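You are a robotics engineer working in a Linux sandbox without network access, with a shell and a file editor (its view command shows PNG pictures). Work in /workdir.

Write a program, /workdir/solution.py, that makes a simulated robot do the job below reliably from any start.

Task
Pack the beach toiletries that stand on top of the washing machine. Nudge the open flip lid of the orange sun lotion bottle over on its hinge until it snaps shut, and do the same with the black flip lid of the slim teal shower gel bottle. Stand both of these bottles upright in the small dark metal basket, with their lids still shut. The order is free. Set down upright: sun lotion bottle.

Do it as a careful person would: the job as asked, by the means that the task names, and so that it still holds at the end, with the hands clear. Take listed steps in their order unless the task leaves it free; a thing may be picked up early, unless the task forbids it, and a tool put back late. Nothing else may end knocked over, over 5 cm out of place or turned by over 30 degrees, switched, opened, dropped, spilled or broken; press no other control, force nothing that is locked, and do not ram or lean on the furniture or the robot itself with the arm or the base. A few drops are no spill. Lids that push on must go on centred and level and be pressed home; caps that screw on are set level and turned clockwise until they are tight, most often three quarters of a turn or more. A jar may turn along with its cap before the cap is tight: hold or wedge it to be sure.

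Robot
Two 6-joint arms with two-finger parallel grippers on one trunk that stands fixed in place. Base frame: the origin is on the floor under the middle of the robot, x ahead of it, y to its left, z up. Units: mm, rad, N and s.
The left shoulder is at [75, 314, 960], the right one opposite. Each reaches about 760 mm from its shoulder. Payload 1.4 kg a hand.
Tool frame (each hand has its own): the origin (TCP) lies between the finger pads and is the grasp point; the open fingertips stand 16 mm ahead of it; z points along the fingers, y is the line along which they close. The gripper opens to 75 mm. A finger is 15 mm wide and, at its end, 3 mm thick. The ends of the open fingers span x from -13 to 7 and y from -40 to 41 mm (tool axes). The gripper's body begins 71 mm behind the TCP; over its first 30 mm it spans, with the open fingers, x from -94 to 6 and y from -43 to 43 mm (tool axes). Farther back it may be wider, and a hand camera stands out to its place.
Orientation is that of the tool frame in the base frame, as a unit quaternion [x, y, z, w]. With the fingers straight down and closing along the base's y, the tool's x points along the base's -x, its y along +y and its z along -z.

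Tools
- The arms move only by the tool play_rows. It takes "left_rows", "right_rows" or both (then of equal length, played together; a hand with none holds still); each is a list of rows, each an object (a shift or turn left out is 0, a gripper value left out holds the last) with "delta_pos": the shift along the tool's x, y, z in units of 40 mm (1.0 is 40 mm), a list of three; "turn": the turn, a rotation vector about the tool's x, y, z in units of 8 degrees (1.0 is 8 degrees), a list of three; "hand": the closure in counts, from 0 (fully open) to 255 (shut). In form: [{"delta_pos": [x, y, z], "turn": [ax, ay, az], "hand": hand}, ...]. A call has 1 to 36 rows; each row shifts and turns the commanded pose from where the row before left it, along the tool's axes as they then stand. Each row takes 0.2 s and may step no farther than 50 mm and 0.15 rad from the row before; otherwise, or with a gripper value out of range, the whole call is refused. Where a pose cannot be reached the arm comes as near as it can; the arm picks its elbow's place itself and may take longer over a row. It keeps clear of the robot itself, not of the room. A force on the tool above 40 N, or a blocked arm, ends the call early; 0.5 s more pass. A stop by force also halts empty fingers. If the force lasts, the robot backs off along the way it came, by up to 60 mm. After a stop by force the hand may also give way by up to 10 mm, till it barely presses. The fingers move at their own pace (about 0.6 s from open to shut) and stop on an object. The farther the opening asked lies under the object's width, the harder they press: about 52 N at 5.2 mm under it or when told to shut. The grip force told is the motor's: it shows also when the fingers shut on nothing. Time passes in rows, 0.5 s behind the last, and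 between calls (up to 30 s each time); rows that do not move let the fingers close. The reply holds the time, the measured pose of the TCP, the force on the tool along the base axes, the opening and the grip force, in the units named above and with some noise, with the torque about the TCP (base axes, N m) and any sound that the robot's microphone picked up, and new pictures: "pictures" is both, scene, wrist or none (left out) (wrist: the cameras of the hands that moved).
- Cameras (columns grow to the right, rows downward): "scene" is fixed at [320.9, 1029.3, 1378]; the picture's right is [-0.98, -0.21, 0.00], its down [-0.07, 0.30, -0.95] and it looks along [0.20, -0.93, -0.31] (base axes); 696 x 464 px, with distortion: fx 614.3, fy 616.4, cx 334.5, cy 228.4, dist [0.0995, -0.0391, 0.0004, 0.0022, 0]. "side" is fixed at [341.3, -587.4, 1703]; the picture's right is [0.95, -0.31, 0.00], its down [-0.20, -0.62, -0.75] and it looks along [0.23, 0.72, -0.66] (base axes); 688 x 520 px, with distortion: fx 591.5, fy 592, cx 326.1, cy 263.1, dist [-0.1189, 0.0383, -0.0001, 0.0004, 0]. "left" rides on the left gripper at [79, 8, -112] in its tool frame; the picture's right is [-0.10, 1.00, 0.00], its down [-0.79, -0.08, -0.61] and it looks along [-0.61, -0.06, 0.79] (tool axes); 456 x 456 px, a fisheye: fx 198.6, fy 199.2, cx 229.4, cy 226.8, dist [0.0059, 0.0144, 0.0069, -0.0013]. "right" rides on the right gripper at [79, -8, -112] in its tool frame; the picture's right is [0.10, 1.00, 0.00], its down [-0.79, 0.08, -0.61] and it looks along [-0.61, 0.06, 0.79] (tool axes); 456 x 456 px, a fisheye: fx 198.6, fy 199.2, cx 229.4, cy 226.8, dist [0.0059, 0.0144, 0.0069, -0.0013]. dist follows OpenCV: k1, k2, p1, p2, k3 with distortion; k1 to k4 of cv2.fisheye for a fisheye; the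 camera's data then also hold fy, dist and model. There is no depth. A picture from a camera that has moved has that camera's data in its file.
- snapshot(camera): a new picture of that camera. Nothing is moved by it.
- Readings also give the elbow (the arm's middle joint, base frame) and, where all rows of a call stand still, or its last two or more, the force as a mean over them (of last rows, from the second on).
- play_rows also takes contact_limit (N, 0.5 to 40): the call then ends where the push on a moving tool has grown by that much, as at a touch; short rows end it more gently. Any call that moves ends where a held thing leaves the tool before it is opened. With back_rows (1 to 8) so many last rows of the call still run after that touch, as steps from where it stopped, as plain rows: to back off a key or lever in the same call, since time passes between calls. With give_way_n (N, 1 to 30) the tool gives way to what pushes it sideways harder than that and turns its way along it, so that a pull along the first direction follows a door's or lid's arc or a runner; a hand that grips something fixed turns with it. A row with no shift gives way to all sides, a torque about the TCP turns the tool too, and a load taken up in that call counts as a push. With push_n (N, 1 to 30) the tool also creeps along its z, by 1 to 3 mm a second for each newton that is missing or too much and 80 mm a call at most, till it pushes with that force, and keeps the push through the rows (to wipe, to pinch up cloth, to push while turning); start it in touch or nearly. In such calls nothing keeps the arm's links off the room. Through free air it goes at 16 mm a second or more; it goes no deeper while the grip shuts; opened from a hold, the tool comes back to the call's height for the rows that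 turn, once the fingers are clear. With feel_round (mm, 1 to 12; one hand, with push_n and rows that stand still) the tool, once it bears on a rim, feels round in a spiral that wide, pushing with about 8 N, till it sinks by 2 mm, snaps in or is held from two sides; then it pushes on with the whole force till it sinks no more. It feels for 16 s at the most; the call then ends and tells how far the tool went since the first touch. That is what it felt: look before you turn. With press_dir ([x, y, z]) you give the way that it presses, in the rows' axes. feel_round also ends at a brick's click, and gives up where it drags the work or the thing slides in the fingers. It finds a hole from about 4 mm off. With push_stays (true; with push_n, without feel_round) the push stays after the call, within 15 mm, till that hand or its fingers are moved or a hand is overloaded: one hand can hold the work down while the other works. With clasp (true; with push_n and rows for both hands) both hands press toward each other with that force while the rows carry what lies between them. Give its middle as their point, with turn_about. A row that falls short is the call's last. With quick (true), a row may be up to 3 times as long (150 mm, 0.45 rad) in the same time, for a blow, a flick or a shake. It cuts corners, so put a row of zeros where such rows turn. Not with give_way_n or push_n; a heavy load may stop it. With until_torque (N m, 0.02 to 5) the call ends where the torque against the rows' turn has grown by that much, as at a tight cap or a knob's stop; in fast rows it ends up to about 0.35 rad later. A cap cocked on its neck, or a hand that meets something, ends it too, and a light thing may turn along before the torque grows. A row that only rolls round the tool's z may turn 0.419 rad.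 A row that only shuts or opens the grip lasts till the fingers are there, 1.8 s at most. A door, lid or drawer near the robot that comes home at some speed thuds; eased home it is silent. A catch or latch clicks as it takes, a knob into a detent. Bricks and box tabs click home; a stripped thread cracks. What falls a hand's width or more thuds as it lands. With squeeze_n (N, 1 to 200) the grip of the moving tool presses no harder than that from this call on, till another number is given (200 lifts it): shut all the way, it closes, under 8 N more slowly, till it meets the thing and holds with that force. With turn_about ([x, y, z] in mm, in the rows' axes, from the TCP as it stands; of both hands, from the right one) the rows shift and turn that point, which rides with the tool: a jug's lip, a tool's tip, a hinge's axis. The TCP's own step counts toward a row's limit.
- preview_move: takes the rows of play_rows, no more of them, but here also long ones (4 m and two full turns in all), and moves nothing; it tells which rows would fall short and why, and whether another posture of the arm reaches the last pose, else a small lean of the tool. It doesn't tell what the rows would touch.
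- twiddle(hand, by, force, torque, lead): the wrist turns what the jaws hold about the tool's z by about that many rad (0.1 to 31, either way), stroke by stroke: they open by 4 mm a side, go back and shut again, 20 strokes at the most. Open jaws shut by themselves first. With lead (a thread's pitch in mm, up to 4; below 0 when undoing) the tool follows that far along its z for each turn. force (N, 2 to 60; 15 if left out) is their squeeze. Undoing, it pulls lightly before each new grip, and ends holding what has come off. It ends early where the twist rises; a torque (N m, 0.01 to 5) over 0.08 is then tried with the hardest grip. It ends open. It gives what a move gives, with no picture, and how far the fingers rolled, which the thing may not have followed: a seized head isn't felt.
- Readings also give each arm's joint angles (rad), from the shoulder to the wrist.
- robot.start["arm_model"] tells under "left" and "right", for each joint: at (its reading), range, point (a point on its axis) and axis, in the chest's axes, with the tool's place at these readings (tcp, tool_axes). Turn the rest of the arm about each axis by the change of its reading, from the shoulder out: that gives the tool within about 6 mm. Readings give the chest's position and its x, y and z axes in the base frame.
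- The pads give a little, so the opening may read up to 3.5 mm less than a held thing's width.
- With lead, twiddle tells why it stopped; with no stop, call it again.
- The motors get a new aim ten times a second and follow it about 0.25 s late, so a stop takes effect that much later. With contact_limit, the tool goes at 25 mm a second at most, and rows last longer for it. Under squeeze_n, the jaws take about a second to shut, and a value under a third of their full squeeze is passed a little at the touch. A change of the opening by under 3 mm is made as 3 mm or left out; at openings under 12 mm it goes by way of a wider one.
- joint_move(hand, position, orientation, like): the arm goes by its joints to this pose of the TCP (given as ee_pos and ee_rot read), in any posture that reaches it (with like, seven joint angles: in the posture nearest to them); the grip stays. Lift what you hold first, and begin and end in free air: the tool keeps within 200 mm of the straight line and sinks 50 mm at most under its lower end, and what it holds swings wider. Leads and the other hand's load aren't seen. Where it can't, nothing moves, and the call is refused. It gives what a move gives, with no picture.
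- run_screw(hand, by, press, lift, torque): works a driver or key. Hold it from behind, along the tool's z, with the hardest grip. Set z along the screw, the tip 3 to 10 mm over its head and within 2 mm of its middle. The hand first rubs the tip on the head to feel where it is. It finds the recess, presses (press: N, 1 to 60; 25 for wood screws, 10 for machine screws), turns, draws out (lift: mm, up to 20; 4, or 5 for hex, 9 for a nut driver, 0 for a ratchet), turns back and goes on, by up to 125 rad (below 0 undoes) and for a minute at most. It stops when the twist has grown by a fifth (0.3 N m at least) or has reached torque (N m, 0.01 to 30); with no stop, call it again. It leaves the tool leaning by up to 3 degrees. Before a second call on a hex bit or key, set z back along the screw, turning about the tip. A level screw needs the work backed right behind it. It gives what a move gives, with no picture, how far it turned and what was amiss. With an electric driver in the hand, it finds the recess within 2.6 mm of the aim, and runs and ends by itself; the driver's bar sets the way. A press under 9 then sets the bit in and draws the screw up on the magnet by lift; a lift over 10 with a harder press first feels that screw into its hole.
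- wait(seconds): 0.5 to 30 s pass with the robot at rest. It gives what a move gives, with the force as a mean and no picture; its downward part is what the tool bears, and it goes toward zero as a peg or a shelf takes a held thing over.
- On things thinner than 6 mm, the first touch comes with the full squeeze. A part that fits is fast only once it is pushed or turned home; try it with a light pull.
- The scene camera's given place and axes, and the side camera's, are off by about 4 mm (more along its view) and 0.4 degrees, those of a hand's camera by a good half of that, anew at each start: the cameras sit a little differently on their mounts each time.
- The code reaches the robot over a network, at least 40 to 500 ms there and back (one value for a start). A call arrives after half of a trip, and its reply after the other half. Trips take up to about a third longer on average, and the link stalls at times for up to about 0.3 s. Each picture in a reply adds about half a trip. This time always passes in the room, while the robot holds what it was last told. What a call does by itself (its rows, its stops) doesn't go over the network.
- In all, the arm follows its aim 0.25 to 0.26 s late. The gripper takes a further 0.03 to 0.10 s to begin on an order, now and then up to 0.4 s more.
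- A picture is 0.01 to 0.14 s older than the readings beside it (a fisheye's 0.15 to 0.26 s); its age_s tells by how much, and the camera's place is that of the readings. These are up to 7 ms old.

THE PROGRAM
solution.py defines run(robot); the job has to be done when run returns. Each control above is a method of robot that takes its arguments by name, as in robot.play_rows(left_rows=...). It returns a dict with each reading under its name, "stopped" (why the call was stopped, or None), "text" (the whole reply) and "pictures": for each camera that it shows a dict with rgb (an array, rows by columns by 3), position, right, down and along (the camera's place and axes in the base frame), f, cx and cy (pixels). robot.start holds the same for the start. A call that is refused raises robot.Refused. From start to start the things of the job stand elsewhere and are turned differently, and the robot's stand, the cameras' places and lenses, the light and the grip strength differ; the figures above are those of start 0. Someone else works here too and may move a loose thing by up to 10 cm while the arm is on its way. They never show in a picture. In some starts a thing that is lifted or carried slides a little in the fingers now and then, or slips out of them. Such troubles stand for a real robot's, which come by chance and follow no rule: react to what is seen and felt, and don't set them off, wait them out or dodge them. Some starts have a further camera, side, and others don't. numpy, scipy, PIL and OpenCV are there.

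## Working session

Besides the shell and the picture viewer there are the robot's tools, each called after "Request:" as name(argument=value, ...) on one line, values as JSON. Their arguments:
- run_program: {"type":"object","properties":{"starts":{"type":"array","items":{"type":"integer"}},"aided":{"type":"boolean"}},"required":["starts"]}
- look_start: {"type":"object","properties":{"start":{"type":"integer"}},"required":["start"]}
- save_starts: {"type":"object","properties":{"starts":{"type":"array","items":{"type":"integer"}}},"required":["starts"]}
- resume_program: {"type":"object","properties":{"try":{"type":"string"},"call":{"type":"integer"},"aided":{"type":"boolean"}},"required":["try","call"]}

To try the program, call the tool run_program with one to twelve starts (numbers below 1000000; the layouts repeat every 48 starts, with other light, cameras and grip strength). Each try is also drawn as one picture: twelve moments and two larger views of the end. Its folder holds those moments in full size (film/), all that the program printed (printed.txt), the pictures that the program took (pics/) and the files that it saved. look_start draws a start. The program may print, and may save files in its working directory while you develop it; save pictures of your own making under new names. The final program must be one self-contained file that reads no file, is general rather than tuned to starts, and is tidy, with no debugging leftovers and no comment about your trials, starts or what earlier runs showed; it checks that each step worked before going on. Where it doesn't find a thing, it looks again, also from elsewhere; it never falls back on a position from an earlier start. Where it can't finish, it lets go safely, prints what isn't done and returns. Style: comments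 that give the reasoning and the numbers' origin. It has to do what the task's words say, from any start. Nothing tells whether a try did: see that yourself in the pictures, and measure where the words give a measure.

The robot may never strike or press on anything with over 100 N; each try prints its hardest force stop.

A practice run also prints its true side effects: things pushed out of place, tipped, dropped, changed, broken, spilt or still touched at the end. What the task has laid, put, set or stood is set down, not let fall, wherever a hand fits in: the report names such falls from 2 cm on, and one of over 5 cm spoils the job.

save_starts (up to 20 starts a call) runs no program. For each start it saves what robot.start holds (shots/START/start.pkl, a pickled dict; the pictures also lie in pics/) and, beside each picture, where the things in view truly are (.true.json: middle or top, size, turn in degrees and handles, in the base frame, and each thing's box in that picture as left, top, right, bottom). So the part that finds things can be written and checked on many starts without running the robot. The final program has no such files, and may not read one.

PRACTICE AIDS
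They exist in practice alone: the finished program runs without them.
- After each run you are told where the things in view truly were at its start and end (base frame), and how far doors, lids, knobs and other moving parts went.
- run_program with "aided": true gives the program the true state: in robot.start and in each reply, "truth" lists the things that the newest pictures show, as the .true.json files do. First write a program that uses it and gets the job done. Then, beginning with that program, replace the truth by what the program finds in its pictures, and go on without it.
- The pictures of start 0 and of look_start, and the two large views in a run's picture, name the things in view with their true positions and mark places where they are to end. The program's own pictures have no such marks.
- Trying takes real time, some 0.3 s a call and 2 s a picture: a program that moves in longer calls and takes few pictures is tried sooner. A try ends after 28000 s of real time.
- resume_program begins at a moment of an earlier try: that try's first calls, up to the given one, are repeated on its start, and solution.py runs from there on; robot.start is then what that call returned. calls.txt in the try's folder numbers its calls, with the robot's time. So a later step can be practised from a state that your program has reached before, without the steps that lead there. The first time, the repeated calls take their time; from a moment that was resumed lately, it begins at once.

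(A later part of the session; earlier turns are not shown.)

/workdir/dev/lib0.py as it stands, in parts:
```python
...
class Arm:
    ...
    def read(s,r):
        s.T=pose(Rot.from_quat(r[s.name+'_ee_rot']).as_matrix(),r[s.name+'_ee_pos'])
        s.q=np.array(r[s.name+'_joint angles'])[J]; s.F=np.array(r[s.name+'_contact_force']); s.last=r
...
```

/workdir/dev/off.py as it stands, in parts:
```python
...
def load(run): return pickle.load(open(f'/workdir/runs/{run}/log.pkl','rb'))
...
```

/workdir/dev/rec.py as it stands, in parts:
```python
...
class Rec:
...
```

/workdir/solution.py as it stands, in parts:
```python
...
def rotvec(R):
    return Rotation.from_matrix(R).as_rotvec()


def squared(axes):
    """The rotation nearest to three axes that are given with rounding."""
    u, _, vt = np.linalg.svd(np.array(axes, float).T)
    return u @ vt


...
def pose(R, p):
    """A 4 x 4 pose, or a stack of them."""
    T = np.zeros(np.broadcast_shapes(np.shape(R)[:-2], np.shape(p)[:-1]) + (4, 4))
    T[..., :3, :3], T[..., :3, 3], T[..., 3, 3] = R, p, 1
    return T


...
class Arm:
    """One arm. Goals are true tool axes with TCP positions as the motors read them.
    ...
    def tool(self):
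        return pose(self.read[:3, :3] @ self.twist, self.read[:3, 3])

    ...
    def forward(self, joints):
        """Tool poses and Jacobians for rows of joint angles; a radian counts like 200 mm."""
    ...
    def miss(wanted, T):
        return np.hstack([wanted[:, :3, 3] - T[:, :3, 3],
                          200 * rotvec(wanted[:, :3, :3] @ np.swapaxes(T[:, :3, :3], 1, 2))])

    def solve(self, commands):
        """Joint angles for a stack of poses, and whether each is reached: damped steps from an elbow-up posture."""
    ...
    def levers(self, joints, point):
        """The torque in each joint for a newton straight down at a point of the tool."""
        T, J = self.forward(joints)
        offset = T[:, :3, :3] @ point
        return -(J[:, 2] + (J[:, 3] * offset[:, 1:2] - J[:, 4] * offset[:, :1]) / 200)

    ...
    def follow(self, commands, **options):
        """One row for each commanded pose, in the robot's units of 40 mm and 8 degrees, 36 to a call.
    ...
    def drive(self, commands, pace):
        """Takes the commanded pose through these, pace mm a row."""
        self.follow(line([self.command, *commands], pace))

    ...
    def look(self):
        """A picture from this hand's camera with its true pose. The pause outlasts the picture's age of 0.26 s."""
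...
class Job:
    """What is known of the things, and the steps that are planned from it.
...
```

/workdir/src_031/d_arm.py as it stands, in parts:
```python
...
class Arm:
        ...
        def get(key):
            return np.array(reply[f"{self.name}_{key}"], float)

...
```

```bash
cd /workdir; cat dev/rec.py | head -60; echo ------; cat dev/e7.py | head -60; echo -----; grep -n "press\|observe\|setback" runs/034_start130/detail.txt | head -50
```

```text
# ---- development only
import pickle as _pk, copy as _cp
class Rec:
    def __init__(s, robot):
        s.r=robot; s.start=robot.start; s.Refused=robot.Refused; s.log=[('start',{},robot.start)]; s.truth={}
        s._t(robot.start)
    def _t(s,r):
        for t in r.get('truth',[]) or []: s.truth[t['name']]=t
    def __getattr__(s,n):
        f=getattr(s.r,n)
        def g(**k):
            r=f(**k); s.log.append((n,k,r)); s._t(r)
            extra={a:b for a,b in r.items() if not a.startswith(('left_','right_','chest')) and a not in('stopped','text','time','truth','pictures','taken','stops so far') and 'joints allow' not in a}
            if extra or r.get('stopped'): print('%d ** '%(len(s.log)-1),extra,r.get('stopped') or '',file=LOGF,flush=True)
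            return r
        return g
    def save(s): _pk.dump(s.log,open('log.pkl','wb'))
DBG=[]
def dbg(v,b,T,angle=None,tag=''):
    im=np.ascontiguousarray(v.rgb[:,:,::-1]); k=2
    im=cv2.resize(im,None,fx=k,fy=k,interpolation=cv2.INTER_CUBIC)
    marks=[(b.edges(v,T,2)[0],(0,255,0))]
    if angle is not None: marks.append((v.outline(place(T,b.lid(angle)))[0],(0,0,255)))
    for pts,col in marks:
        for q in v.project(pts)*k+(k-1)/2: cv2.circle(im,(int(round(q[0])),int(round(q[1]))),1,col,-1)
    im=np.ascontiguousarray(im[::-1,::-1]); cv2.putText(im,tag,(5,25),0,0.8,(0,255,255),2)
    cv2.imwrite('dbg%02d.jpg'%len(DBG),im); DBG.append(tag)
------
def run(robot):
    robot=Rec(robot); A=Arm(robot,'left'); PAD=np.array([7,0,-28.]); K=np.array([80,80,80,10,10,10])*1000.
    def st(tag):
        t=robot.truth['sun lotion bottle']
        print(tag,robot.log[-1][2]['time'],'read',A.read[:3,3].round(1),'lead',(q-A.joints).round(2),'F',A.force.round(),'lid',robot.truth['orange sun lotion bottle flip lid']['now'],'tilt',t['tilt'],t['centre'][:2])
    g=A.read.copy(); q=A.joints.copy()
    def lev():
        Tq,J=A.forward(A.joints); return J,-(J[2]+np.cross(J[3:].T/200,Tq[:3,:3]@PAD)[:,2])
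    for k in range(5):
        J,lever=lev(); miss=np.r_[g[:3,3]-A.read[:3,3],200*rotvec(g[:3,:3]@A.read[:3,:3].T)]; miss[2]=0
        q=q+lever*1.6/K+0.4*np.linalg.solve(J,miss); A.drive([A.forward(q)[0]],10)
    st('pre')
    def rows_to(poses):
        rows=[]
        for c in poses:
            rows.append({'delta_pos':((c[:3,3]-A.command[:3,3])@A.command[:3,:3]/40).tolist(),'turn':(np.degrees(rotvec(A.command[:3,:3].T@c[:3,:3]))/8).tolist()}); A.command=c
        return rows
    try:
      for extra in (9,12,15,18,22,26):
        J,lever=lev(); at=lambda f: A.forward(q+lever*f/K)[0]
        A.play(rows_to([at(extra/2),at(extra),at(extra),at(extra),at(extra),at(extra/2),at(0),at(0)]),quick=True); st(f'pulse{extra}')
        if robot.log[-1][2].get('heard'): break
    except Setback: st('stopped')
-----
8:10 press plan 0.99 195.35 -20.0 -28.0
10:14 observe sun [739.0, 246.0, 850.0] sh [0.82] err [1.0, -0.0, -1.0] yaw 0 lean 0.0 true tilt 0 foot 850.0 lid 80.0 dbg0
11:18 observe sun [739.0, 244.0, 851.0] sh [0.96] err [1.0, -2.0, 1.0] yaw 1 lean 0.1 true tilt 0 foot 850.0 lid 80.0 dbg1
12:31 press 2 [0.0, 0.0, 0.0, 0.0, 0.0, 0.0] [-0.0, 0.02, 0.01, -0.0, -0.01, 0.01]
13:32 press 2 [0.2, 0.1, 1.3, 1.15, 1.19, 0.88] [-0.0, 0.04, 0.01, 0.05, -0.01, 0.01]
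14:33 press 2 [0.2, 0.1, 1.2, 1.08, 0.92, 0.82] [-0.0, 0.04, 0.01, 0.06, -0.01, 0.01]
15:34 press 1 [0.2, 0.2, 1.3, 1.02, 0.64, 0.88] [-0.0, 0.04, 0.01, 0.06, -0.0, 0.0]
16:35 press 6 [0.2, 0.3, 1.3, 0.62, 0.15, 0.61] [-0.0, 0.04, 0.01, 0.06, -0.0, 0.0]
17:37 press 11 [-0.2, -0.2, 1.3, 0.43, -0.68, 0.55] [-0.0, 0.03, 0.02, 0.05, 0.0, 0.0]
18:39 press 16 [-0.3, 1.0, 1.1, 0.57, 2.48, 1.17] [-0.0, 0.03, 0.01, 0.08, 0.0, 0.0]
19:41 press 21 [1.2, -3.5, 1.0, -1.19, 6.35, -0.86] [0.0, 0.04, -0.03, 0.13, 0.0, 0.01]
21:43 press 26 [-1.4, -1.6, 0.9, -0.97, 3.41, 0.08] [0.0, 0.03, -0.0, 0.11, 0.0, 0.01]
23:45 press 32 [11.1, -4.1, 1.5, 0.41, -0.67, -2.34] [0.01, 0.09, -0.11, 0.15, -0.01, 0.0]
25:47 press 40 [12.7, -2.2, 5.6, 6.11, -15.29, -2.6] [0.01, 0.11, -0.11, 0.07, -0.01, -0.03]
26:50 setback plan the lid of the sun lotion bottle did not click
33:57 press plan 0.99 143.44 50.0 -28.0
36:63 observe sun [696.0, 243.0, 848.0] sh [0.76] err [2.0, -3.0, -2.0] yaw -2 lean 0.0 true tilt 0 foot 850.0 lid 8.1 dbg2
37:69 observe sun [694.0, 243.0, 849.0] sh [0.77] err [0.0, -3.0, -1.0] yaw -1 lean 0.1 true tilt 0 foot 850.0 lid 8.1 dbg3
38:79 observe sun [694.0, 246.0, 850.0] sh [0.78] err [0.0, -1.0, -0.0] yaw -2 lean 0.0 true tilt 0 foot 850.0 lid 8.1 dbg4
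83:157 press plan 0.99 106.41 -60.0 -28.0
85:161 observe sun [583.0, 229.0, 849.0] sh [0.89] err [1.0, 1.0, -1.0] yaw -1 lean 0.1 true tilt 0 foot 850.0 lid 8.1 dbg12
86:167 observe sun [582.0, 229.0, 850.0] sh [1.11] err [0.0, 1.0, -1.0] yaw -0 lean 0.1 true tilt 0 foot 850.0 lid 8.1 dbg13
87:176 press 2 [0.0, 0.0, 0.0, 0.0, 0.0, 0.0] [-0.01, 0.04, -0.0, -0.03, -0.01, 0.03]
88:177 press 2 [0.3, 0.1, 1.0, 0.09, 0.63, -0.23] [-0.01, 0.05, 0.0, 0.0, -0.01, 0.02]
89:178 press 2 [0.2, -0.1, 1.5, 0.64, 0.94, -0.46] [-0.01, 0.06, 0.0, 0.04, -0.01, 0.01]
90:179 press 1 [-0.4, -0.1, 2.2, 0.62, -0.08, 0.16] [-0.01, 0.07, 0.01, 0.06, -0.01, 0.01]
91:180 press 6 [-0.4, -0.1, 2.8, 0.09, 0.63, -0.23] [-0.01, 0.07, 0.02, 0.08, -0.01, 0.01]
92:182 press 11 [-0.3, -0.6, 2.8, -0.46, 1.34, 0.16] [-0.01, 0.07, 0.02, 0.07, -0.0, 0.02]
93:184 press 16 [0.0, -0.2, 2.7, -0.52, 2.75, 0.4] [-0.01, 0.07, 0.01, 0.09, -0.01, 0.02]
94:186 press 21 [-0.8, 0.2, 2.8, -0.46, 1.34, 0.16] [-0.01, 0.07, 0.02, 0.08, -0.01, 0.02]
96:188 press 26 [-0.5, -1.6, 5.3, -0.18, -1.25, 0.78] [-0.01, 0.06, 0.03, 0.06, 0.0, 0.03]
103:198 press plan 1.0 106.37 -60.0 -28.0
105:202 observe sho [585.0, -279.0, 852.0] sh [0.79] err [-6.0, 3.0, 2.0] yaw -1 lean 0.0 true tilt 0 foot 850.0 lid 80.0 dbg14
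106:207 observe sho [578.0, -273.0, 847.0] sh [0.99] err [-13.0, 9.0, -3.0] yaw -1 lean 0.0 true tilt 0 foot 850.0 lid 80.0 dbg15
107:219 press 2 [0.0, 0.0, 0.0, 0.0, 0.0, 0.0] [-0.0, -0.01, 0.01, -0.03, -0.0, -0.02]
108:220 press 2 [-0.5, -0.1, 0.7, -0.34, 0.55, -0.61] [-0.0, 0.01, 0.02, -0.0, -0.01, -0.02]
109:221 press 2 [-0.2, -0.2, 1.6, -0.25, 0.15, -0.24] [-0.0, 0.02, 0.02, 0.02, -0.01, -0.03]
110:222 press 1 [-0.6, -0.4, 2.1, -0.74, 0.46, -0.72] [-0.0, 0.03, 0.03, 0.03, -0.02, -0.03]
111:223 press 6 [0.3, -0.1, 2.3, -0.35, 0.57, -1.1] [-0.0, 0.04, 0.03, 0.05, -0.02, -0.03]
112:225 press 11 [0.6, -1.3, 2.7, -1.72, 1.03, -0.7] [-0.0, 0.04, 0.03, 0.03, -0.02, -0.05]
113:227 press 16 [0.6, 0.6, 2.7, -0.14, -0.22, -0.64] [-0.0, 0.04, 0.03, 0.04, -0.02, -0.04]
114:229 press 21 [0.7, 0.4, 2.7, -0.39, -0.11, 0.38] [-0.0, 0.04, 0.03, 0.04, -0.02, -0.04]
115:231 press 26 [2.5, 0.8, 2.7, 0.64, -1.68, -0.3] [-0.0, 0.05, 0.02, 0.04, -0.02, -0.03]
117:233 press 32 [1.8, 2.0, 5.4, 0.57, -0.67, -0.12] [0.0, 0.05, 0.0, 0.06, -0.02, -0.03]
128:252 observe sho [587.0, -277.0, 854.0] sh [0.79] err [-5.0, 4.0, 4.0] yaw -0 lean 0.0 true tilt 0 foot 850.0 lid -0.0 dbg16
129:258 observe sho [585.0, -275.0, 854.0] sh [0.77] err [-7.0, 6.0, 4.0] yaw -1 lean 0.2 true tilt 0 foot 850.0 lid -0.0 dbg17
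130:264 observe sho [583.0, -274.0, 853.0] sh [0.56] err [-9.0, 7.0, 3.0] yaw -1 lean 0.2 true tilt 0 foot 850.0 lid -0.0 dbg18
178:372 observe sun [584.0, 228.0, 850.0] sh [0.74] err [2.0, -1.0, -0.0] yaw 0 lean 0.0 true tilt 0 foot 850.0 lid -0.0 dbg28
179:376 observe sun [583.0, 228.0, 849.0] sh [0.74] err [1.0, -0.0, -1.0] yaw -0 lean 0.0 true tilt 0 foot 850.0 lid -0.0 dbg29
180:385 observe sun [582.0, 228.0, 849.0] sh [0.75] err [0.0, -1.0, -1.0] yaw -0 lean 0.0 true tilt 0 foot 850.0 lid -0.0 dbg30
```

```bash
cd /workdir; sed -n 1,140p src/c_things.py
```

```text
# ------------------------------------------------------------------ the things

# Where things are sought: all of the worktop that the arms reach and some more, in cells of 5 mm.
AREA = np.stack(np.meshgrid(np.arange(380.0, 960, 5), np.arange(-520.0, 560, 5), indexing="ij"), -1)
TURNS = [np.eye(4), pose(spin(180), [0, 0, 0])]   # an outline alone does not tell these apart


def on_worktop(xy, height=0.0):
    return np.concatenate([xy, np.full(xy.shape[:-1] + (1,), WORKTOP + height)], -1)


def strong(fall, least):
    """Edges that stand out of the grain (least, in grey levels) and are a third as strong as the good ones."""
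    return fall > max(least, np.percentile(fall, 75) / 3)


class Bottle:
    """A coloured body with a cap. Own axes: origin under its foot, x along its width."""

    def __init__(self, name, sections, cap, colour, contrast):
        """sections and cap: (half width, half depth, height), measured off pictures.

        colour: hue, its tolerance and the least saturation. contrast: RGB weights, 0 on any grey.
        """
        self.name, self.colour, self.contrast = name, colour, np.float32(contrast)
        self.sections = np.array([*sections, cap], float)
        self.low, self.shoulder, self.height = sections[0][2], sections[-1][2], cap[2]
        self.body = np.vstack([oval(*section) for section in sections])
        self.cap = np.vstack([oval(cap[0], cap[1], z) for z in (self.shoulder, self.height)])
        self.skin = np.vstack([self.ring(z, 12) for z in np.linspace(0, self.height, 12)])   # points to keep clear of
        self.T = None   # its pose, while it is known

    def ring(self, z, n):
        a, b, heights = self.sections.T
        return oval(np.interp(z, heights, a), np.interp(z, heights, b), z, n=n)

    def outline(self, view, T):
        """The border of the coloured body: against the room, and against the cap."""
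        body, cap = place(T, self.body), place(T, self.cap)
        (a, a_normals), (b, b_normals) = view.outline(body), view.outline(cap)
        bare, seam = view.depth_in(a, cap) < -0.7, view.depth_in(b, body) > 1
        return np.vstack([a[bare], b[seam]]), np.vstack([a_normals[bare], -b_normals[seam]])

    def edges(self, view, T, reach):
        points, normals = self.outline(view, T)
        offset, fall = seek_edges(view, view.colour @ self.contrast, points, normals, reach)
        return points, normals, offset, strong(fall, 8)

    def likeness(self, view, feet):
        """For each place, up to 1: the colour is there where the body would be, and not around it."""
        tint, across = view.tint(*self.colour), unit(np.cross(feet - view.pos, UP))

        def mean(spots):
            return np.mean([sample(tint, view.project(feet + UP * z + across * y)) for y, z in spots], 0)

        heights, beside = np.linspace(self.low + 6, self.shoulder - 10, 7), self.sections[:, 0].max() + 12
        inside = [(y, z) for y in (-10, 10) for z in heights]
        around = [(y, z) for y in (-beside, beside) for z in heights[[1, 5]]]
        return np.clip(mean(inside) - mean(around + [(0, self.low - 30), (0, self.shoulder + 30)]), 0, 1)

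    def guess(self, views):
        """The likeliest place on the worktop, and how many views' worth of colour speak for it."""
        feet = on_worktop(AREA)
        score = sum(self.likeness(view, feet) for view in views)
        return feet[np.unravel_index(score.argmax(), score.shape)], score.max()


class Toiletry(Bottle):
    """A bottle with a flip lid, which is hinged on the +y side of the cap's top rim."""

    HINGE, LID = 13.0, 8.0   # off pictures: the hinge's distance from the axis, and the lid's thickness

    def __init__(self, *shape, band=None):
        """band: the heights between which a black label runs round the body."""
        super().__init__(*shape)
        self.band = band
        rings = np.array([self.ring(z, 16) for z in np.linspace(3, self.shoulder - 3, 28)])
        areas = np.cross((np.roll(rings, -1, 1) - np.roll(rings, 1, 1)) / 2, np.gradient(rings, axis=0))
        coloured = (rings[..., 2] < band[0]) | (rings[..., 2] > band[1]) if band else rings[..., 2] > 0
        self.patches, self.areas = rings[coloured], areas[coloured]
        a, b, _ = self.sections[-1]
        self.shut_lid = np.vstack([oval(a - inset, b - inset, self.height + z)
                                   for inset, z in ((0, 0.5), (0, self.LID - 2), (2, self.LID))])
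        self.hinge = np.array([0, self.HINGE, self.height])
        self.skin = np.vstack([self.skin, self.shut_lid[-48::6]])
        self.hull = np.vstack([oval(34, 18.5, z, n=12) for z in (0, self.height + self.LID)])   # 1 mm round either
        self.shut = self.erect = self.packed = self.fetched = False
        self.presses = 0

    def outline(self, view, T):
        """With the band's upper edge, which tells the height of a bottle whose sides are straight."""
        points, normals = super().outline(view, T)
        if self.band is None:
            return points, normals
        ring = self.ring(self.band[1], 48)
        edge, along = place(T, ring), (np.roll(ring, -1, 0) - ring) @ T[:3, :3].T
        facing = np.sum(unit(np.cross(along, T[:3, 2])) * unit(view.pos - edge), 1) > 0.4
        downward = unit(view.project(edge + 0.1 * along) - view.project(edge)) @ [[0, 1], [-1, 0]]
        return np.vstack([points, edge[facing]]), np.vstack([normals, downward[facing]])

    def cover(self, view, poses):
        """For each pose, the solid angle over which the body lies on its colour, less that on other colours;
        and the solid angle of all that the picture would show of it.

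        Print and highlights of up to 8 mm are filled in. What is very dark may be the body in shadow,
        and counts neither way.
        """
        size = 1 + 2 * int(4 * view.f[0] / np.linalg.norm(poses[0, :3, 3] - view.pos) + 0.5)
        tint = cv2.morphologyEx(view.tint(*self.colour), cv2.MORPH_CLOSE, np.ones((size, size), np.uint8))
        evidence = tint - view.free * (1 - tint) * np.clip(view.hsv[..., 2] / 0.1 - 1, 0, 1)
        turns = np.swapaxes(poses[:, :3, :3], 1, 2)
        points = self.patches @ turns + poses[:, None, :3, 3]
        rays, uv = view.pos - points, view.project(points)
        seen = np.maximum(np.sum(self.areas @ turns * rays, -1), 0) / np.linalg.norm(rays, axis=-1) ** 3
        return np.sum(seen * sample(evidence, uv), 1), np.sum(seen * sample(view.free, uv), 1)

    def match(self, view, T):
        """1 where the body would lie all on its colour, -1 where on none of it."""
        cover, whole = self.cover(view, T[None])
        return cover[0] / max(whole[0], 1e-3)

    def best_fit(self, view, T, guesses, doubt):
        """Edges alone may catch on print or highlights, so the guesses that cover most colour are fitted too."""
        fits = []
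        for guess in (T, *guesses[np.argsort(-self.cover(view, guesses)[0])[[0, 2, 5]]]):
            fits.append(fit(self, fit(self, guess, [view], doubt)[0], [view], doubt))
        covers = self.cover(view, np.array([found for found, _, _ in fits]))[0]
        return fits[np.argmax(covers / max(covers.max(), 1e-3) + [shares[0] for _, _, shares in fits])][0]

    def refind(self, view, doubt):
        """Its standing pose within about doubt mm of the known one, and whether 70 % of it lie on its colour."""
        guesses = shifted(self.T, box(*[np.linspace(-1.5, 1.5, 9) * doubt] * 3))
        T = self.best_fit(view, self.T, guesses, [doubt, doubt, doubt, 0.2, 0.2, 2])
        return T, self.match(view, T) > 0.4

    def find_slid(self, view, tool, T):
        """Its pose after it has slid or swung from pose T: down as far as its cap, in a hand pitched by 20 degrees."""
        swings = rot(np.radians(box([0], range(-18, 19, 6), range(-15, 16, 5))))
```

```bash
cd /workdir; cat dev/sh.sh; cat > dev/e8.py <<'EOF'

LOGF=open('detail.txt','w')
Job.log=lambda *a: None
def run(robot):
    robot=Rec(robot); A=Arm(robot,'left')
    for c in ('left','scene','side'): robot.snapshot(camera=c)
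    print(robot.truth['sun lotion bottle']); print(robot.truth['orange sun lotion bottle flip lid']); print(A.read.round(3), A.joints)
EOF
cat src/[a-z]*.py dev/rec.py dev/e8.py > solution.py
```

```text
#!/bin/sh
# usage: sh.sh run from to
awk -v a=$2 -v b=$3 '$1>=a && $1<=b' /workdir/runs/$1/detail.txt | grep -vE "^[0-9]+ (press [0-9]|survey|travel|lower)" | sed 's/ lidm.*//; s/\.0\([],]\)/\1/g' | cut -c1-${4:-160}
```

Request:
resume_program(try="034_start128", call=44, aided=true)

```text
start 128: the program ran to its end; ended at 52 s after 3 calls; force stops 0; side effects: sun lotion bottle flip is still touched; picture: runs/035_start128/film.png
truly, at the start (base frame, mm): orange sun lotion bottle flip lid middle [661.0, 211.0, 1016.0], turned to 80.0 degrees (shut 0.0, open 150.0); teal shower gel bottle flip lid middle [652.0, -154.0, 1036.0], turned to 80.0 degrees (shut 0.0, open 150.0); sun lotion bottle middle [647.0, 214.0, 926.0], turned -102.0 degrees; top basket top [685.0, -21.0, 854.0], turned -90.0 degrees; shower gel bottle middle [653.0, -140.0, 936.0], turned 175.0 degrees; washing machine start button middle [544.0, -275.0, 760.0], slid to -0.0 (shut 0.0, open 2.0); washing machine power button middle [544.0, -170.0, 760.0], slid to -0.0 (shut 0.0, open 2.0); tumble dryer water tank middle [598.0, -462.0, 768.0], slid to 0.0 (shut 0.0, open 200.0); washing machine soap drawer middle [627.0, 166.0, 770.0], slid to 0.0 (shut 0.0, open 200.0); washing machine program dial middle [536.0, -15.0, 776.0], turned to 0.0 degrees (shut 0.0, open 315.0); tumble dryer program dial middle [516.0, -645.0, 776.0], turned to 0.0 degrees (shut 0.0, open 315.0); wire basket middle [685.0, -22.0, 902.0], turned -90.0 degrees
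truly, at the end (base frame, mm): orange sun lotion bottle flip lid middle [647.0, 214.0, 1008.0], turned to 7.6 degrees (shut 0.0, open 150.0); teal shower gel bottle flip lid middle [652.0, -154.0, 1036.0], turned to 80.0 degrees (shut 0.0, open 150.0); sun lotion bottle middle [647.0, 214.0, 926.0], turned -103.0 degrees; top basket top [685.0, -21.0, 854.0], turned -90.0 degrees; shower gel bottle middle [653.0, -140.0, 936.0], turned 175.0 degrees; laundry liquid bottle cap middle [830.0, 150.0, 1043.0], turned -90.0 degrees; laundry liquid bottle middle [830.0, 150.0, 950.0], turned -90.0 degrees; washing machine soap drawer middle [627.0, 166.0, 770.0], slid to 0.0 (shut 0.0, open 200.0); fabric conditioner bottle cap middle [830.0, 10.0, 1043.0], turned -90.0 degrees; wire basket middle [685.0, -22.0, 902.0], turned -90.0 degrees; fabric conditioner bottle middle [830.0, 10.0, 950.0], turned -90.0 degrees; washing machine program dial middle [536.0, -15.0, 776.0], turned to 0.0 degrees (shut 0.0, open 315.0); washing machine start button middle [544.0, -275.0, 760.0], slid to -0.0 (shut 0.0, open 2.0); washing machine power button middle [544.0, -170.0, 760.0], slid to -0.0 (shut 0.0, open 2.0)
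truly, parts that move: orange sun lotion bottle flip lid turns from 0 (shut) to 150 (open) degrees: 80 at the start, 7.5 to 80 on the way, 7.6 at the end; teal shower gel bottle flip lid turns from 0 (shut) to 150 (open) degrees: 80 at the start, 80 to 80 on the way, 80 at the end; washing machine start button slides from 0 (shut) to 2 (open) mm: -0 at the start, -0 to -0 on the way, -0 at the end; washing machine power button slides from 0 (shut) to 2 (open) mm: -0 at the start, -0 to -0 on the way, -0 at the end; tumble dryer water tank slides from 0 (shut) to 200 (open) mm: 0 at the start, 0 to 0 on the way, 0 at the end; washing machine soap drawer slides from 0 (shut) to 200 (open) mm: 0 at the start, 0 to 0 on the way, 0 at the end; washing machine program dial turns from 0 (shut) to 315 (open) degrees: 0 at the start, 0 to 0 on the way, 0 at the end; tumble dryer program dial turns from 0 (shut) to 315 (open) degrees: 0 at the start, 0 to 0 on the way, 0 at the end
{'name': 'sun lotion bottle', 'centre': [647.0, 214.0, 926.0], 'size': [66.0, 36.0, 152.0], 'yaw': -103.0, 'tilt': 0, 'foot_top_z': [850.0, 1002.0]}
{'name': 'orange sun lotion bottle flip lid', 'centre': [647.0, 214.0, 1008.0], 'handles': [[632.0, 217.0, 1009.0]], 'moves': 'turns', 'axis': [0.22, 0.98, 0.0], 'pivot': [659.0, 211.0, 1002.0], 'now': 7.6, 'shut_open': [0.0, 150.0]}
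[[ 3.9000e-02  9.2500e-01  3.7800e-01  6.4030e+02]
 [ 2.7000e-02  3.7700e-01 -9.2600e-01  1.8950e+02]
 [-9.9900e-01  4.6000e-02 -1.0000e-02  1.0237e+03]
 [ 0.0000e+00  0.0000e+00  0.0000e+00  1.0000e+00]] [-0.082  0.768  1.356 -0.518  0.305 -0.079]
```

```bash
cd /workdir; ls runs/035_start128/pics | head; python3 - <<'EOF'
import cv2,glob,json,numpy as np
fs=sorted(glob.glob('/workdir/runs/035_start128/pics/*.png'))[-3:]
out=[]
for f in fs:
    im=cv2.imread(f); j=json.load(open(f[:-4]+'.json'))
    P=np.array([640,214,1005.])-np.array(j['position'])
    x,y,z=P@np.array(j['right']),P@np.array(j['down']),P@np.array(j['along'])
    if 'left' in f:
        out.append(cv2.resize(im[::-1,::-1],(560,560),interpolation=cv2.INTER_CUBIC))
    else:
        u,v=int(j['cx']+j['f']*x/z),int(j['cy']+j['f']*y/z)
        out.append(cv2.resize(im[max(0,v-50):v+50,u-50:u+50],(560,560),interpolation=cv2.INTER_CUBIC))
cv2.imwrite('/workdir/dev/m1.png',np.hstack(out))
EOF
```

```text
055_left.json
055_left.png
056_scene.json
056_scene.png
057_side.json
057_side.png
```

View /workdir/dev/m1.png

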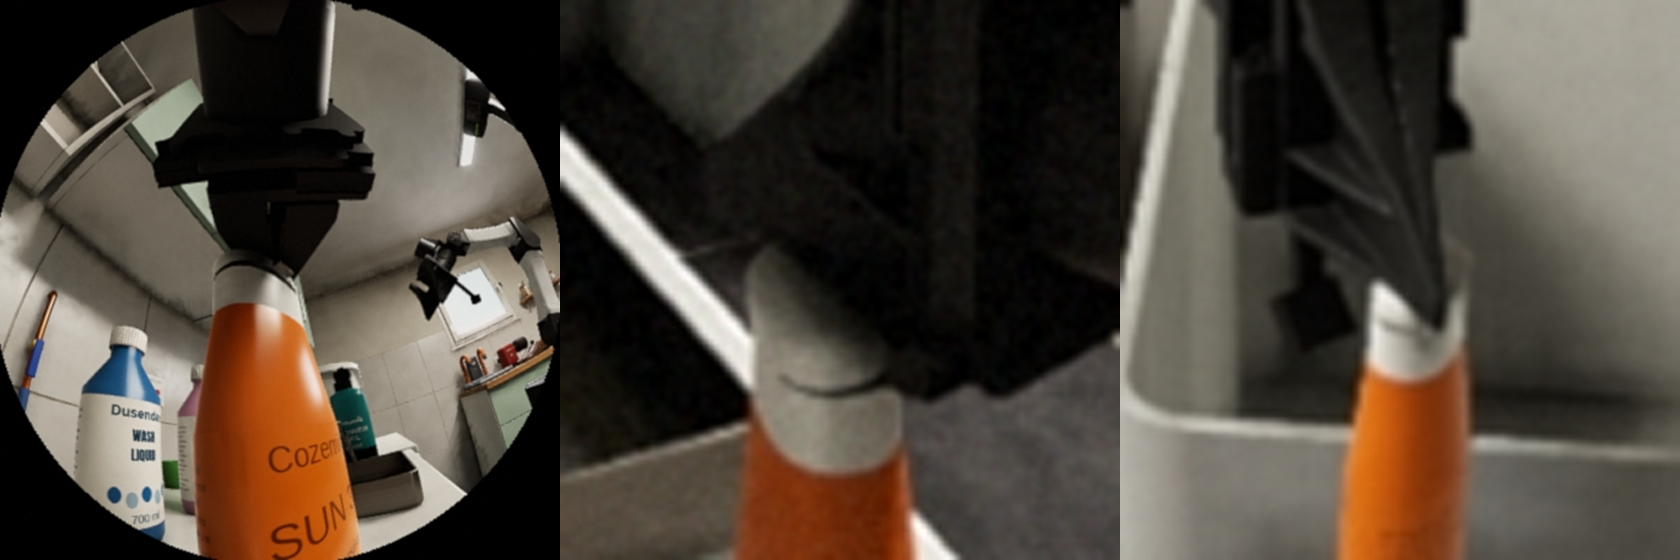

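```bash
cd /workdir; cat > dev/cmd.py <<'EOF'
import pickle,numpy as np,sys
from scipy.spatial.transform import Rotation as R
def command(run,side,upto):
    L=pickle.load(open(f'/workdir/runs/{run}/log.pkl','rb'))
    def rd(r):
        T=np.eye(4); T[:3,:3]=R.from_quat(r[side+'_ee_rot']).as_matrix(); T[:3,3]=r[side+'_ee_pos']; return T
    C=rd(L[0][2])
    for n,k,r in L[1:upto+1]:
        for row in k.get(side+'_rows',[]):
            S=np.eye(4); S[:3,3]=np.array(row.get('delta_pos',[0,0,0]))*40; S[:3,:3]=R.from_rotvec(np.radians(np.array(row.get('turn',[0,0,0]))*8)).as_matrix(); C=C@S
        if r.get('stopped') and side+'_rows' in k: C=rd(r)
    return C,rd(L[upto][2])
if __name__=='__main__':
    C,T=command(sys.argv[1],sys.argv[2],int(sys.argv[3])); print('CMD=np.array(%s)'%C.round(6).tolist()); print('#',T[:3,3],C[:3,3])
EOF
python3 dev/cmd.py 034_start128 left 44 > /tmp/c44.py; cat /tmp/c44.py; python3 - <<'EOF'
import pickle
L=pickle.load(open('/workdir/runs/034_start128/log.pkl','rb'))
for i in (43,45,47): print(L[i][2]['text'][:700]); print([ (round(sum(x*x for x in r['delta_pos'])**.5*40), round(sum(x*x for x in r['turn'])**.5*8)) for r in L[i][1]['left_rows']]); print()
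EOF
```

```text
CMD=np.array([[-0.085143, 0.920828, 0.380562, 635.013506], [0.016258, 0.383182, -0.92353, 189.38698], [-0.996236, -0.072445, -0.047596, 985.682954], [0.0, 0.0, 0.0, 1.0]])
# [ 640.3  189.4 1023.7] [635.01350603 189.3869805  985.6829541 ]
time: 51.1
left_ee_pos: [640.2, 189.5, 1024.2]
left_ee_rot: [0.407, 0.581, -0.38, 0.594]
left_contact_force: [-0.7, 0.0, 6.2]
left_wrist_torque: [0.04, -0.04, -0.08]
left_gripper_width: 0.0
left_grasp_force: 39.6
left_joint angles: [-0.082, 0.768, 0.0, 1.363, -0.539, 0.309, -0.061]
left_elbow: [263.2, 317.1, 1150.1]
right_ee_pos: [399.3, -260.4, 1132.9]
right_ee_rot: [-0.153, 0.876, 0.079, 0.45]
right_contact_force: [1.0, 0.7, 2.1]
right_wrist_torque: [0.0, 0.05, -0.04]
right_gripper_width: 75.0
right_grasp_force: 0.0
right_joint angles: [0.01, -0.29, 0.0, 1.705, 0.805, 1.299, -0.201]
right_elbow: [4.9, -301.0, 1213.0]
left joints allow a turn about the tool's z of: [1.92, -2.094]
chest posi
[(70, 14), (68, 14), (0, 0), (0, 0), (0, 0), (68, 14), (70, 14), (0, 0)]

time: 53.2
left_ee_pos: [637.6, 188.5, 1024.8]
left_ee_rot: [0.412, 0.575, -0.378, 0.597]
left_contact_force: [-10.7, -1.2, 3.2]
left_wrist_torque: [0.04, -0.12, 0.12]
left_gripper_width: 0.0
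left_grasp_force: 40.3
left_joint angles: [-0.082, 0.761, 0.0, 1.381, -0.565, 0.304, -0.063]
left_elbow: [260.9, 316.0, 1151.2]
right_ee_pos: [399.3, -260.3, 1132.8]
right_ee_rot: [-0.153, 0.876, 0.079, 0.45]
right_contact_force: [-0.2, -0.4, 0.0]
right_wrist_torque: [-0.01, -0.04, 0.04]
right_gripper_width: 75.0
right_grasp_force: 0.0
right_joint angles: [0.01, -0.29, 0.0, 1.705, 0.805, 1.3, -0.201]
right_elbow: [4.9, -301.0, 1213.0]
left joints allow a turn about the tool's z of: [1.92, -2.094]
chest 
[(87, 17), (83, 17), (0, 0), (0, 0), (0, 0), (83, 17), (87, 17), (0, 0)]

time: 56.1
left_ee_pos: [629.8, 187.7, 1026.5]
left_ee_rot: [0.416, 0.574, -0.385, 0.592]
left_contact_force: [-7.0, -0.9, 2.8]
left_wrist_torque: [0.09, -0.17, 0.02]
left_gripper_width: 0.0
left_grasp_force: 39.3
left_joint angles: [-0.082, 0.738, 0.0, 1.408, -0.564, 0.284, -0.063]
left_elbow: [257.1, 316.3, 1155.2]
right_ee_pos: [399.3, -260.3, 1132.8]
right_ee_rot: [-0.153, 0.876, 0.079, 0.45]
right_contact_force: [0.1, 0.2, 0.2]
right_wrist_torque: [-0.01, -0.02, -0.01]
right_gripper_width: 75.0
right_grasp_force: 0.0
right_joint angles: [0.01, -0.29, 0.0, 1.705, 0.805, 1.3, -0.201]
right_elbow: [4.9, -301.0, 1213.0]
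left joints allow a turn about the tool's z of: [1.92, -2.094]
chest po
[(106, 21), (100, 21), (0, 0), (0, 0), (0, 0), (100, 21), (106, 21), (0, 0)]
```

```bash
cd /workdir; cat > dev/e8.py <<'EOF'

LOGF=open('detail.txt','w')
Job.log=lambda *a: None
def run(robot):
    robot=Rec(robot); A=Arm(robot,'left'); pad=np.array([7,0,-28.])
    A.command=pose(squared(CMD[:3,:3].T),CMD[:3,3]); aims=A.solve(A.command[None])[0]; touch=A.read.copy()
    def st(tag):
        t=robot.truth['sun lotion bottle']; r=robot.log[-1][2]
        print(tag,r['time'],'miss',A.miss(touch[None],A.read[None])[0].round(1),'F',r['left_contact_force'],'lid',robot.truth['orange sun lotion bottle flip lid']['now'],'tilt',t['tilt'],t['centre'][:2],r.get('heard',''),r['stopped'])
    for force,shape in TESTS:
        lead=force*A.levers(A.joints[None],pad)/A.STIFFNESS
        with contextlib.suppress(Setback):
            A.drive(A.forward(aims)[0],10)
            A.follow(A.forward(aims+np.c_[shape]*lead)[0],quick=True)
        st(f'{force} {shape}')
        if 'click' in A.heard or np.linalg.norm((A.read-touch)[:3,3])>8: break
EOF
echo 'S=[0.5,1,1,1,0.5,0,0]
TESTS=[(26,S),(29,S),(32,S),(36,S),(40,S)]' > /tmp/t.py
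cat src/[a-z]*.py dev/rec.py /tmp/c44.py /tmp/t.py dev/e8.py > solution.py
```

```text
(no output)
```

Request:
resume_program(try="034_start128", call=44, aided=true)

```text
start 128: the program ran to its end; ended at 57 s after 4 calls; force stops 0; side effects: sun lotion bottle flip is still touched; picture: runs/036_start128/film.png
truly, at the start (base frame, mm): orange sun lotion bottle flip lid middle [661.0, 211.0, 1016.0], turned to 80.0 degrees (shut 0.0, open 150.0); teal shower gel bottle flip lid middle [652.0, -154.0, 1036.0], turned to 80.0 degrees (shut 0.0, open 150.0); sun lotion bottle middle [647.0, 214.0, 926.0], turned -102.0 degrees; top basket top [685.0, -21.0, 854.0], turned -90.0 degrees; shower gel bottle middle [653.0, -140.0, 936.0], turned 175.0 degrees; washing machine start button middle [544.0, -275.0, 760.0], slid to -0.0 (shut 0.0, open 2.0); washing machine power button middle [544.0, -170.0, 760.0], slid to -0.0 (shut 0.0, open 2.0); tumble dryer water tank middle [598.0, -462.0, 768.0], slid to 0.0 (shut 0.0, open 200.0); washing machine soap drawer middle [627.0, 166.0, 770.0], slid to 0.0 (shut 0.0, open 200.0); washing machine program dial middle [536.0, -15.0, 776.0], turned to 0.0 degrees (shut 0.0, open 315.0); tumble dryer program dial middle [516.0, -645.0, 776.0], turned to 0.0 degrees (shut 0.0, open 315.0); wire basket middle [685.0, -22.0, 902.0], turned -90.0 degrees
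truly, at the end (base frame, mm): orange sun lotion bottle flip lid middle [655.0, 214.0, 1008.0], turned to 8.1 degrees (shut 0.0, open 150.0); teal shower gel bottle flip lid middle [652.0, -154.0, 1036.0], turned to 80.0 degrees (shut 0.0, open 150.0); sun lotion bottle middle [651.0, 214.0, 926.0], turned -104.0 degrees; top basket top [685.0, -21.0, 854.0], turned -90.0 degrees; shower gel bottle middle [653.0, -140.0, 936.0], turned 175.0 degrees; laundry liquid bottle cap middle [830.0, 150.0, 1043.0], turned -90.0 degrees; laundry liquid bottle middle [830.0, 150.0, 950.0], turned -90.0 degrees; washing machine soap drawer middle [627.0, 166.0, 770.0], slid to 0.0 (shut 0.0, open 200.0); fabric conditioner bottle cap middle [830.0, 10.0, 1043.0], turned -90.0 degrees; wire basket middle [685.0, -22.0, 902.0], turned -90.0 degrees; fabric conditioner bottle middle [830.0, 10.0, 950.0], turned -90.0 degrees; washing machine program dial middle [536.0, -15.0, 776.0], turned to 0.0 degrees (shut 0.0, open 315.0); washing machine start button middle [544.0, -275.0, 760.0], slid to -0.0 (shut 0.0, open 2.0); washing machine power button middle [544.0, -170.0, 760.0], slid to -0.0 (shut 0.0, open 2.0)
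truly, parts that move: orange sun lotion bottle flip lid turns from 0 (shut) to 150 (open) degrees: 80 at the start, 7.4 to 80 on the way, 8.1 at the end; teal shower gel bottle flip lid turns from 0 (shut) to 150 (open) degrees: 80 at the start, 80 to 80 on the way, 80 at the end; washing machine start button slides from 0 (shut) to 2 (open) mm: -0 at the start, -0 to -0 on the way, -0 at the end; washing machine power button slides from 0 (shut) to 2 (open) mm: -0 at the start, -0 to -0 on the way, -0 at the end; tumble dryer water tank slides from 0 (shut) to 200 (open) mm: 0 at the start, 0 to 0 on the way, 0 at the end; washing machine soap drawer slides from 0 (shut) to 200 (open) mm: 0 at the start, 0 to 0 on the way, 0 at the end; washing machine program dial turns from 0 (shut) to 315 (open) degrees: 0 at the start, 0 to 0 on the way, 0 at the end; tumble dryer program dial turns from 0 (shut) to 315 (open) degrees: 0 at the start, 0 to 0 on the way, 0 at the end
26 [0.5, 1, 1, 1, 0.5, 0, 0] 54.0 miss [ 3.3  0.7 -1.3  1.4  1.1  0. ] F [-9.6, 0.1, 2.8] lid 7.8 tilt 1 [648.0, 214.0]  stopped in row 5 (left hand): the arm was blocked (hand on something outside); the commanded pose is now the measured one
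29 [0.5, 1, 1, 1, 0.5, 0, 0] 56.9 miss [10.3  0.6 -1.4  0.4 -2.4  2.8] F [-6.8, -0.8, 2.0] lid 8.1 tilt 3 [651.0, 213.0]  stopped in row 4 (left hand): the arm was blocked (hand on something outside); the commanded pose is now the measured one
```

```bash
cd /workdir; cat > dev/e8.py <<'EOF'

LOGF=open('detail.txt','w')
Job.log=lambda *a: None
def run(robot):
    robot=Rec(robot); A=Arm(robot,'left'); pad=np.array([7,0,-28.])
    A.command=pose(squared(CMD[:3,:3].T),CMD[:3,3]); aims=A.solve(A.command[None])[0]; touch=A.read.copy()
    def st(tag):
        t=robot.truth['sun lotion bottle']; r=robot.log[-2][2]; M=A.tool[:3,:3]
        print(tag,r['time'],'miss',A.miss(touch[None],A.read[None])[0].round(1),'lead',(A.solve(A.command[None])[0][0]-A.joints).round(2),'F',r['left_contact_force'],'true pitch %.1f roll %.1f'%(-np.degrees(np.arcsin(M[2,2])),np.degrees(np.arcsin(M[2,1]))),'twist',np.degrees(rotvec(A.tool[:3,:3]@A.read[:3,:3].T)).round(1),'lid',robot.truth['orange sun lotion bottle flip lid']['now'],'tilt',t['tilt'],t['centre'][:2],r.get('heard',''),r['stopped'])
    A.look(); st('static')
    for force in (8,16,24):
        lead=force*A.levers(A.joints[None],pad)/A.STIFFNESS
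        try:
            A.drive(A.forward(aims)[0],10)
            A.follow(A.forward(aims+np.c_[[0.6,1] if force>20 else [1]]*lead)[0],quick=True)
            A.look(); st(f'{force}')
            A.follow(A.forward(aims+np.c_[[0.5,0,0]]*lead)[0],quick=True)
        except Setback as e: print(force,e)
    A.look(); st('static')
EOF
cat src/[a-z]*.py dev/rec.py /tmp/c44.py dev/e8.py > solution.py
```

```text
(no output)
```

Request:
resume_program(try="034_start128", call=44, aided=true)

```text
start 128: the program ran to its end; ended at 64 s after 16 calls; force stops 0; side effects: sun lotion bottle flip is still touched; picture: runs/037_start128/film.png
truly, at the start (base frame, mm): orange sun lotion bottle flip lid middle [661.0, 211.0, 1016.0], turned to 80.0 degrees (shut 0.0, open 150.0); teal shower gel bottle flip lid middle [652.0, -154.0, 1036.0], turned to 80.0 degrees (shut 0.0, open 150.0); sun lotion bottle middle [647.0, 214.0, 926.0], turned -102.0 degrees; top basket top [685.0, -21.0, 854.0], turned -90.0 degrees; shower gel bottle middle [653.0, -140.0, 936.0], turned 175.0 degrees; washing machine start button middle [544.0, -275.0, 760.0], slid to -0.0 (shut 0.0, open 2.0); washing machine power button middle [544.0, -170.0, 760.0], slid to -0.0 (shut 0.0, open 2.0); tumble dryer water tank middle [598.0, -462.0, 768.0], slid to 0.0 (shut 0.0, open 200.0); washing machine soap drawer middle [627.0, 166.0, 770.0], slid to 0.0 (shut 0.0, open 200.0); washing machine program dial middle [536.0, -15.0, 776.0], turned to 0.0 degrees (shut 0.0, open 315.0); tumble dryer program dial middle [516.0, -645.0, 776.0], turned to 0.0 degrees (shut 0.0, open 315.0); wire basket middle [685.0, -22.0, 902.0], turned -90.0 degrees
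truly, at the end (base frame, mm): orange sun lotion bottle flip lid middle [645.0, 214.0, 1008.0], turned to 7.8 degrees (shut 0.0, open 150.0); teal shower gel bottle flip lid middle [652.0, -154.0, 1036.0], turned to 80.0 degrees (shut 0.0, open 150.0); sun lotion bottle middle [646.0, 214.0, 926.0], turned -103.0 degrees; top basket top [685.0, -21.0, 854.0], turned -90.0 degrees; shower gel bottle middle [653.0, -140.0, 936.0], turned 175.0 degrees; laundry liquid bottle cap middle [830.0, 150.0, 1043.0], turned -90.0 degrees; laundry liquid bottle middle [830.0, 150.0, 950.0], turned -90.0 degrees; washing machine soap drawer middle [627.0, 166.0, 770.0], slid to 0.0 (shut 0.0, open 200.0); fabric conditioner bottle cap middle [830.0, 10.0, 1043.0], turned -90.0 degrees; wire basket middle [685.0, -22.0, 902.0], turned -90.0 degrees; fabric conditioner bottle middle [830.0, 10.0, 950.0], turned -90.0 degrees; washing machine program dial middle [536.0, -15.0, 776.0], turned to 0.0 degrees (shut 0.0, open 315.0); washing machine start button middle [544.0, -275.0, 760.0], slid to -0.0 (shut 0.0, open 2.0); washing machine power button middle [544.0, -170.0, 760.0], slid to -0.0 (shut 0.0, open 2.0)
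truly, parts that move: orange sun lotion bottle flip lid turns from 0 (shut) to 150 (open) degrees: 80 at the start, 6.2 to 80 on the way, 7.8 at the end; teal shower gel bottle flip lid turns from 0 (shut) to 150 (open) degrees: 80 at the start, 80 to 80 on the way, 80 at the end; washing machine start button slides from 0 (shut) to 2 (open) mm: -0 at the start, -0 to -0 on the way, -0 at the end; washing machine power button slides from 0 (shut) to 2 (open) mm: -0 at the start, -0 to -0 on the way, -0 at the end; tumble dryer water tank slides from 0 (shut) to 200 (open) mm: 0 at the start, 0 to 0 on the way, 0 at the end; washing machine soap drawer slides from 0 (shut) to 200 (open) mm: 0 at the start, 0 to 0 on the way, 0 at the end; washing machine program dial turns from 0 (shut) to 315 (open) degrees: 0 at the start, 0 to 0 on the way, 0 at the end; tumble dryer program dial turns from 0 (shut) to 315 (open) degrees: 0 at the start, 0 to 0 on the way, 0 at the end
static 52.9 miss [-0.1  0.  -0.2  0.   0.  -0.5] lead [-0.    0.04  0.03  0.05  0.01  0.  ] F [-5.0, -0.5, 5.5] true pitch 1.2 roll 2.3 twist [ 0.5  0.5 -0.6] lid 7.6 tilt 0 [647.0, 214.0]  None
8 55.6 miss [ 0.1  0.4  3.3  0.5 -2.3 -0.5] lead [-0.    0.09  0.06  0.15  0.01 -0.  ] F [-0.1, -0.3, 13.3] true pitch 1.2 roll 2.2 twist [ 0.6 -0.1 -0.6] lid 6.9 tilt 0 [647.0, 214.0]  None
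16 59.6 miss [ 2.5  1.6  9.3  1.2 -6.9 -0.3] lead [-0.    0.14  0.08  0.24  0.   -0.01] F [-1.1, -0.5, 19.8] true pitch 1.3 roll 1.9 twist [ 0.7 -1.1 -0.8] lid 6.2 tilt 1 [646.0, 214.0]  None
24 the left arm was stopped in row 2 (left hand): the arm was blocked (hand on something outside)
static 64.2 miss [ 3.6  0.4 -1.7  0.9  0.4  0.2] lead [-0.    0.    0.01 -0.02 -0.    0.  ] F [-6.5, -0.1, 1.6] true pitch 1.0 roll 2.1 twist [ 0.5  0.8 -1. ] lid 7.8 tilt 1 [646.0, 214.0]  None
```

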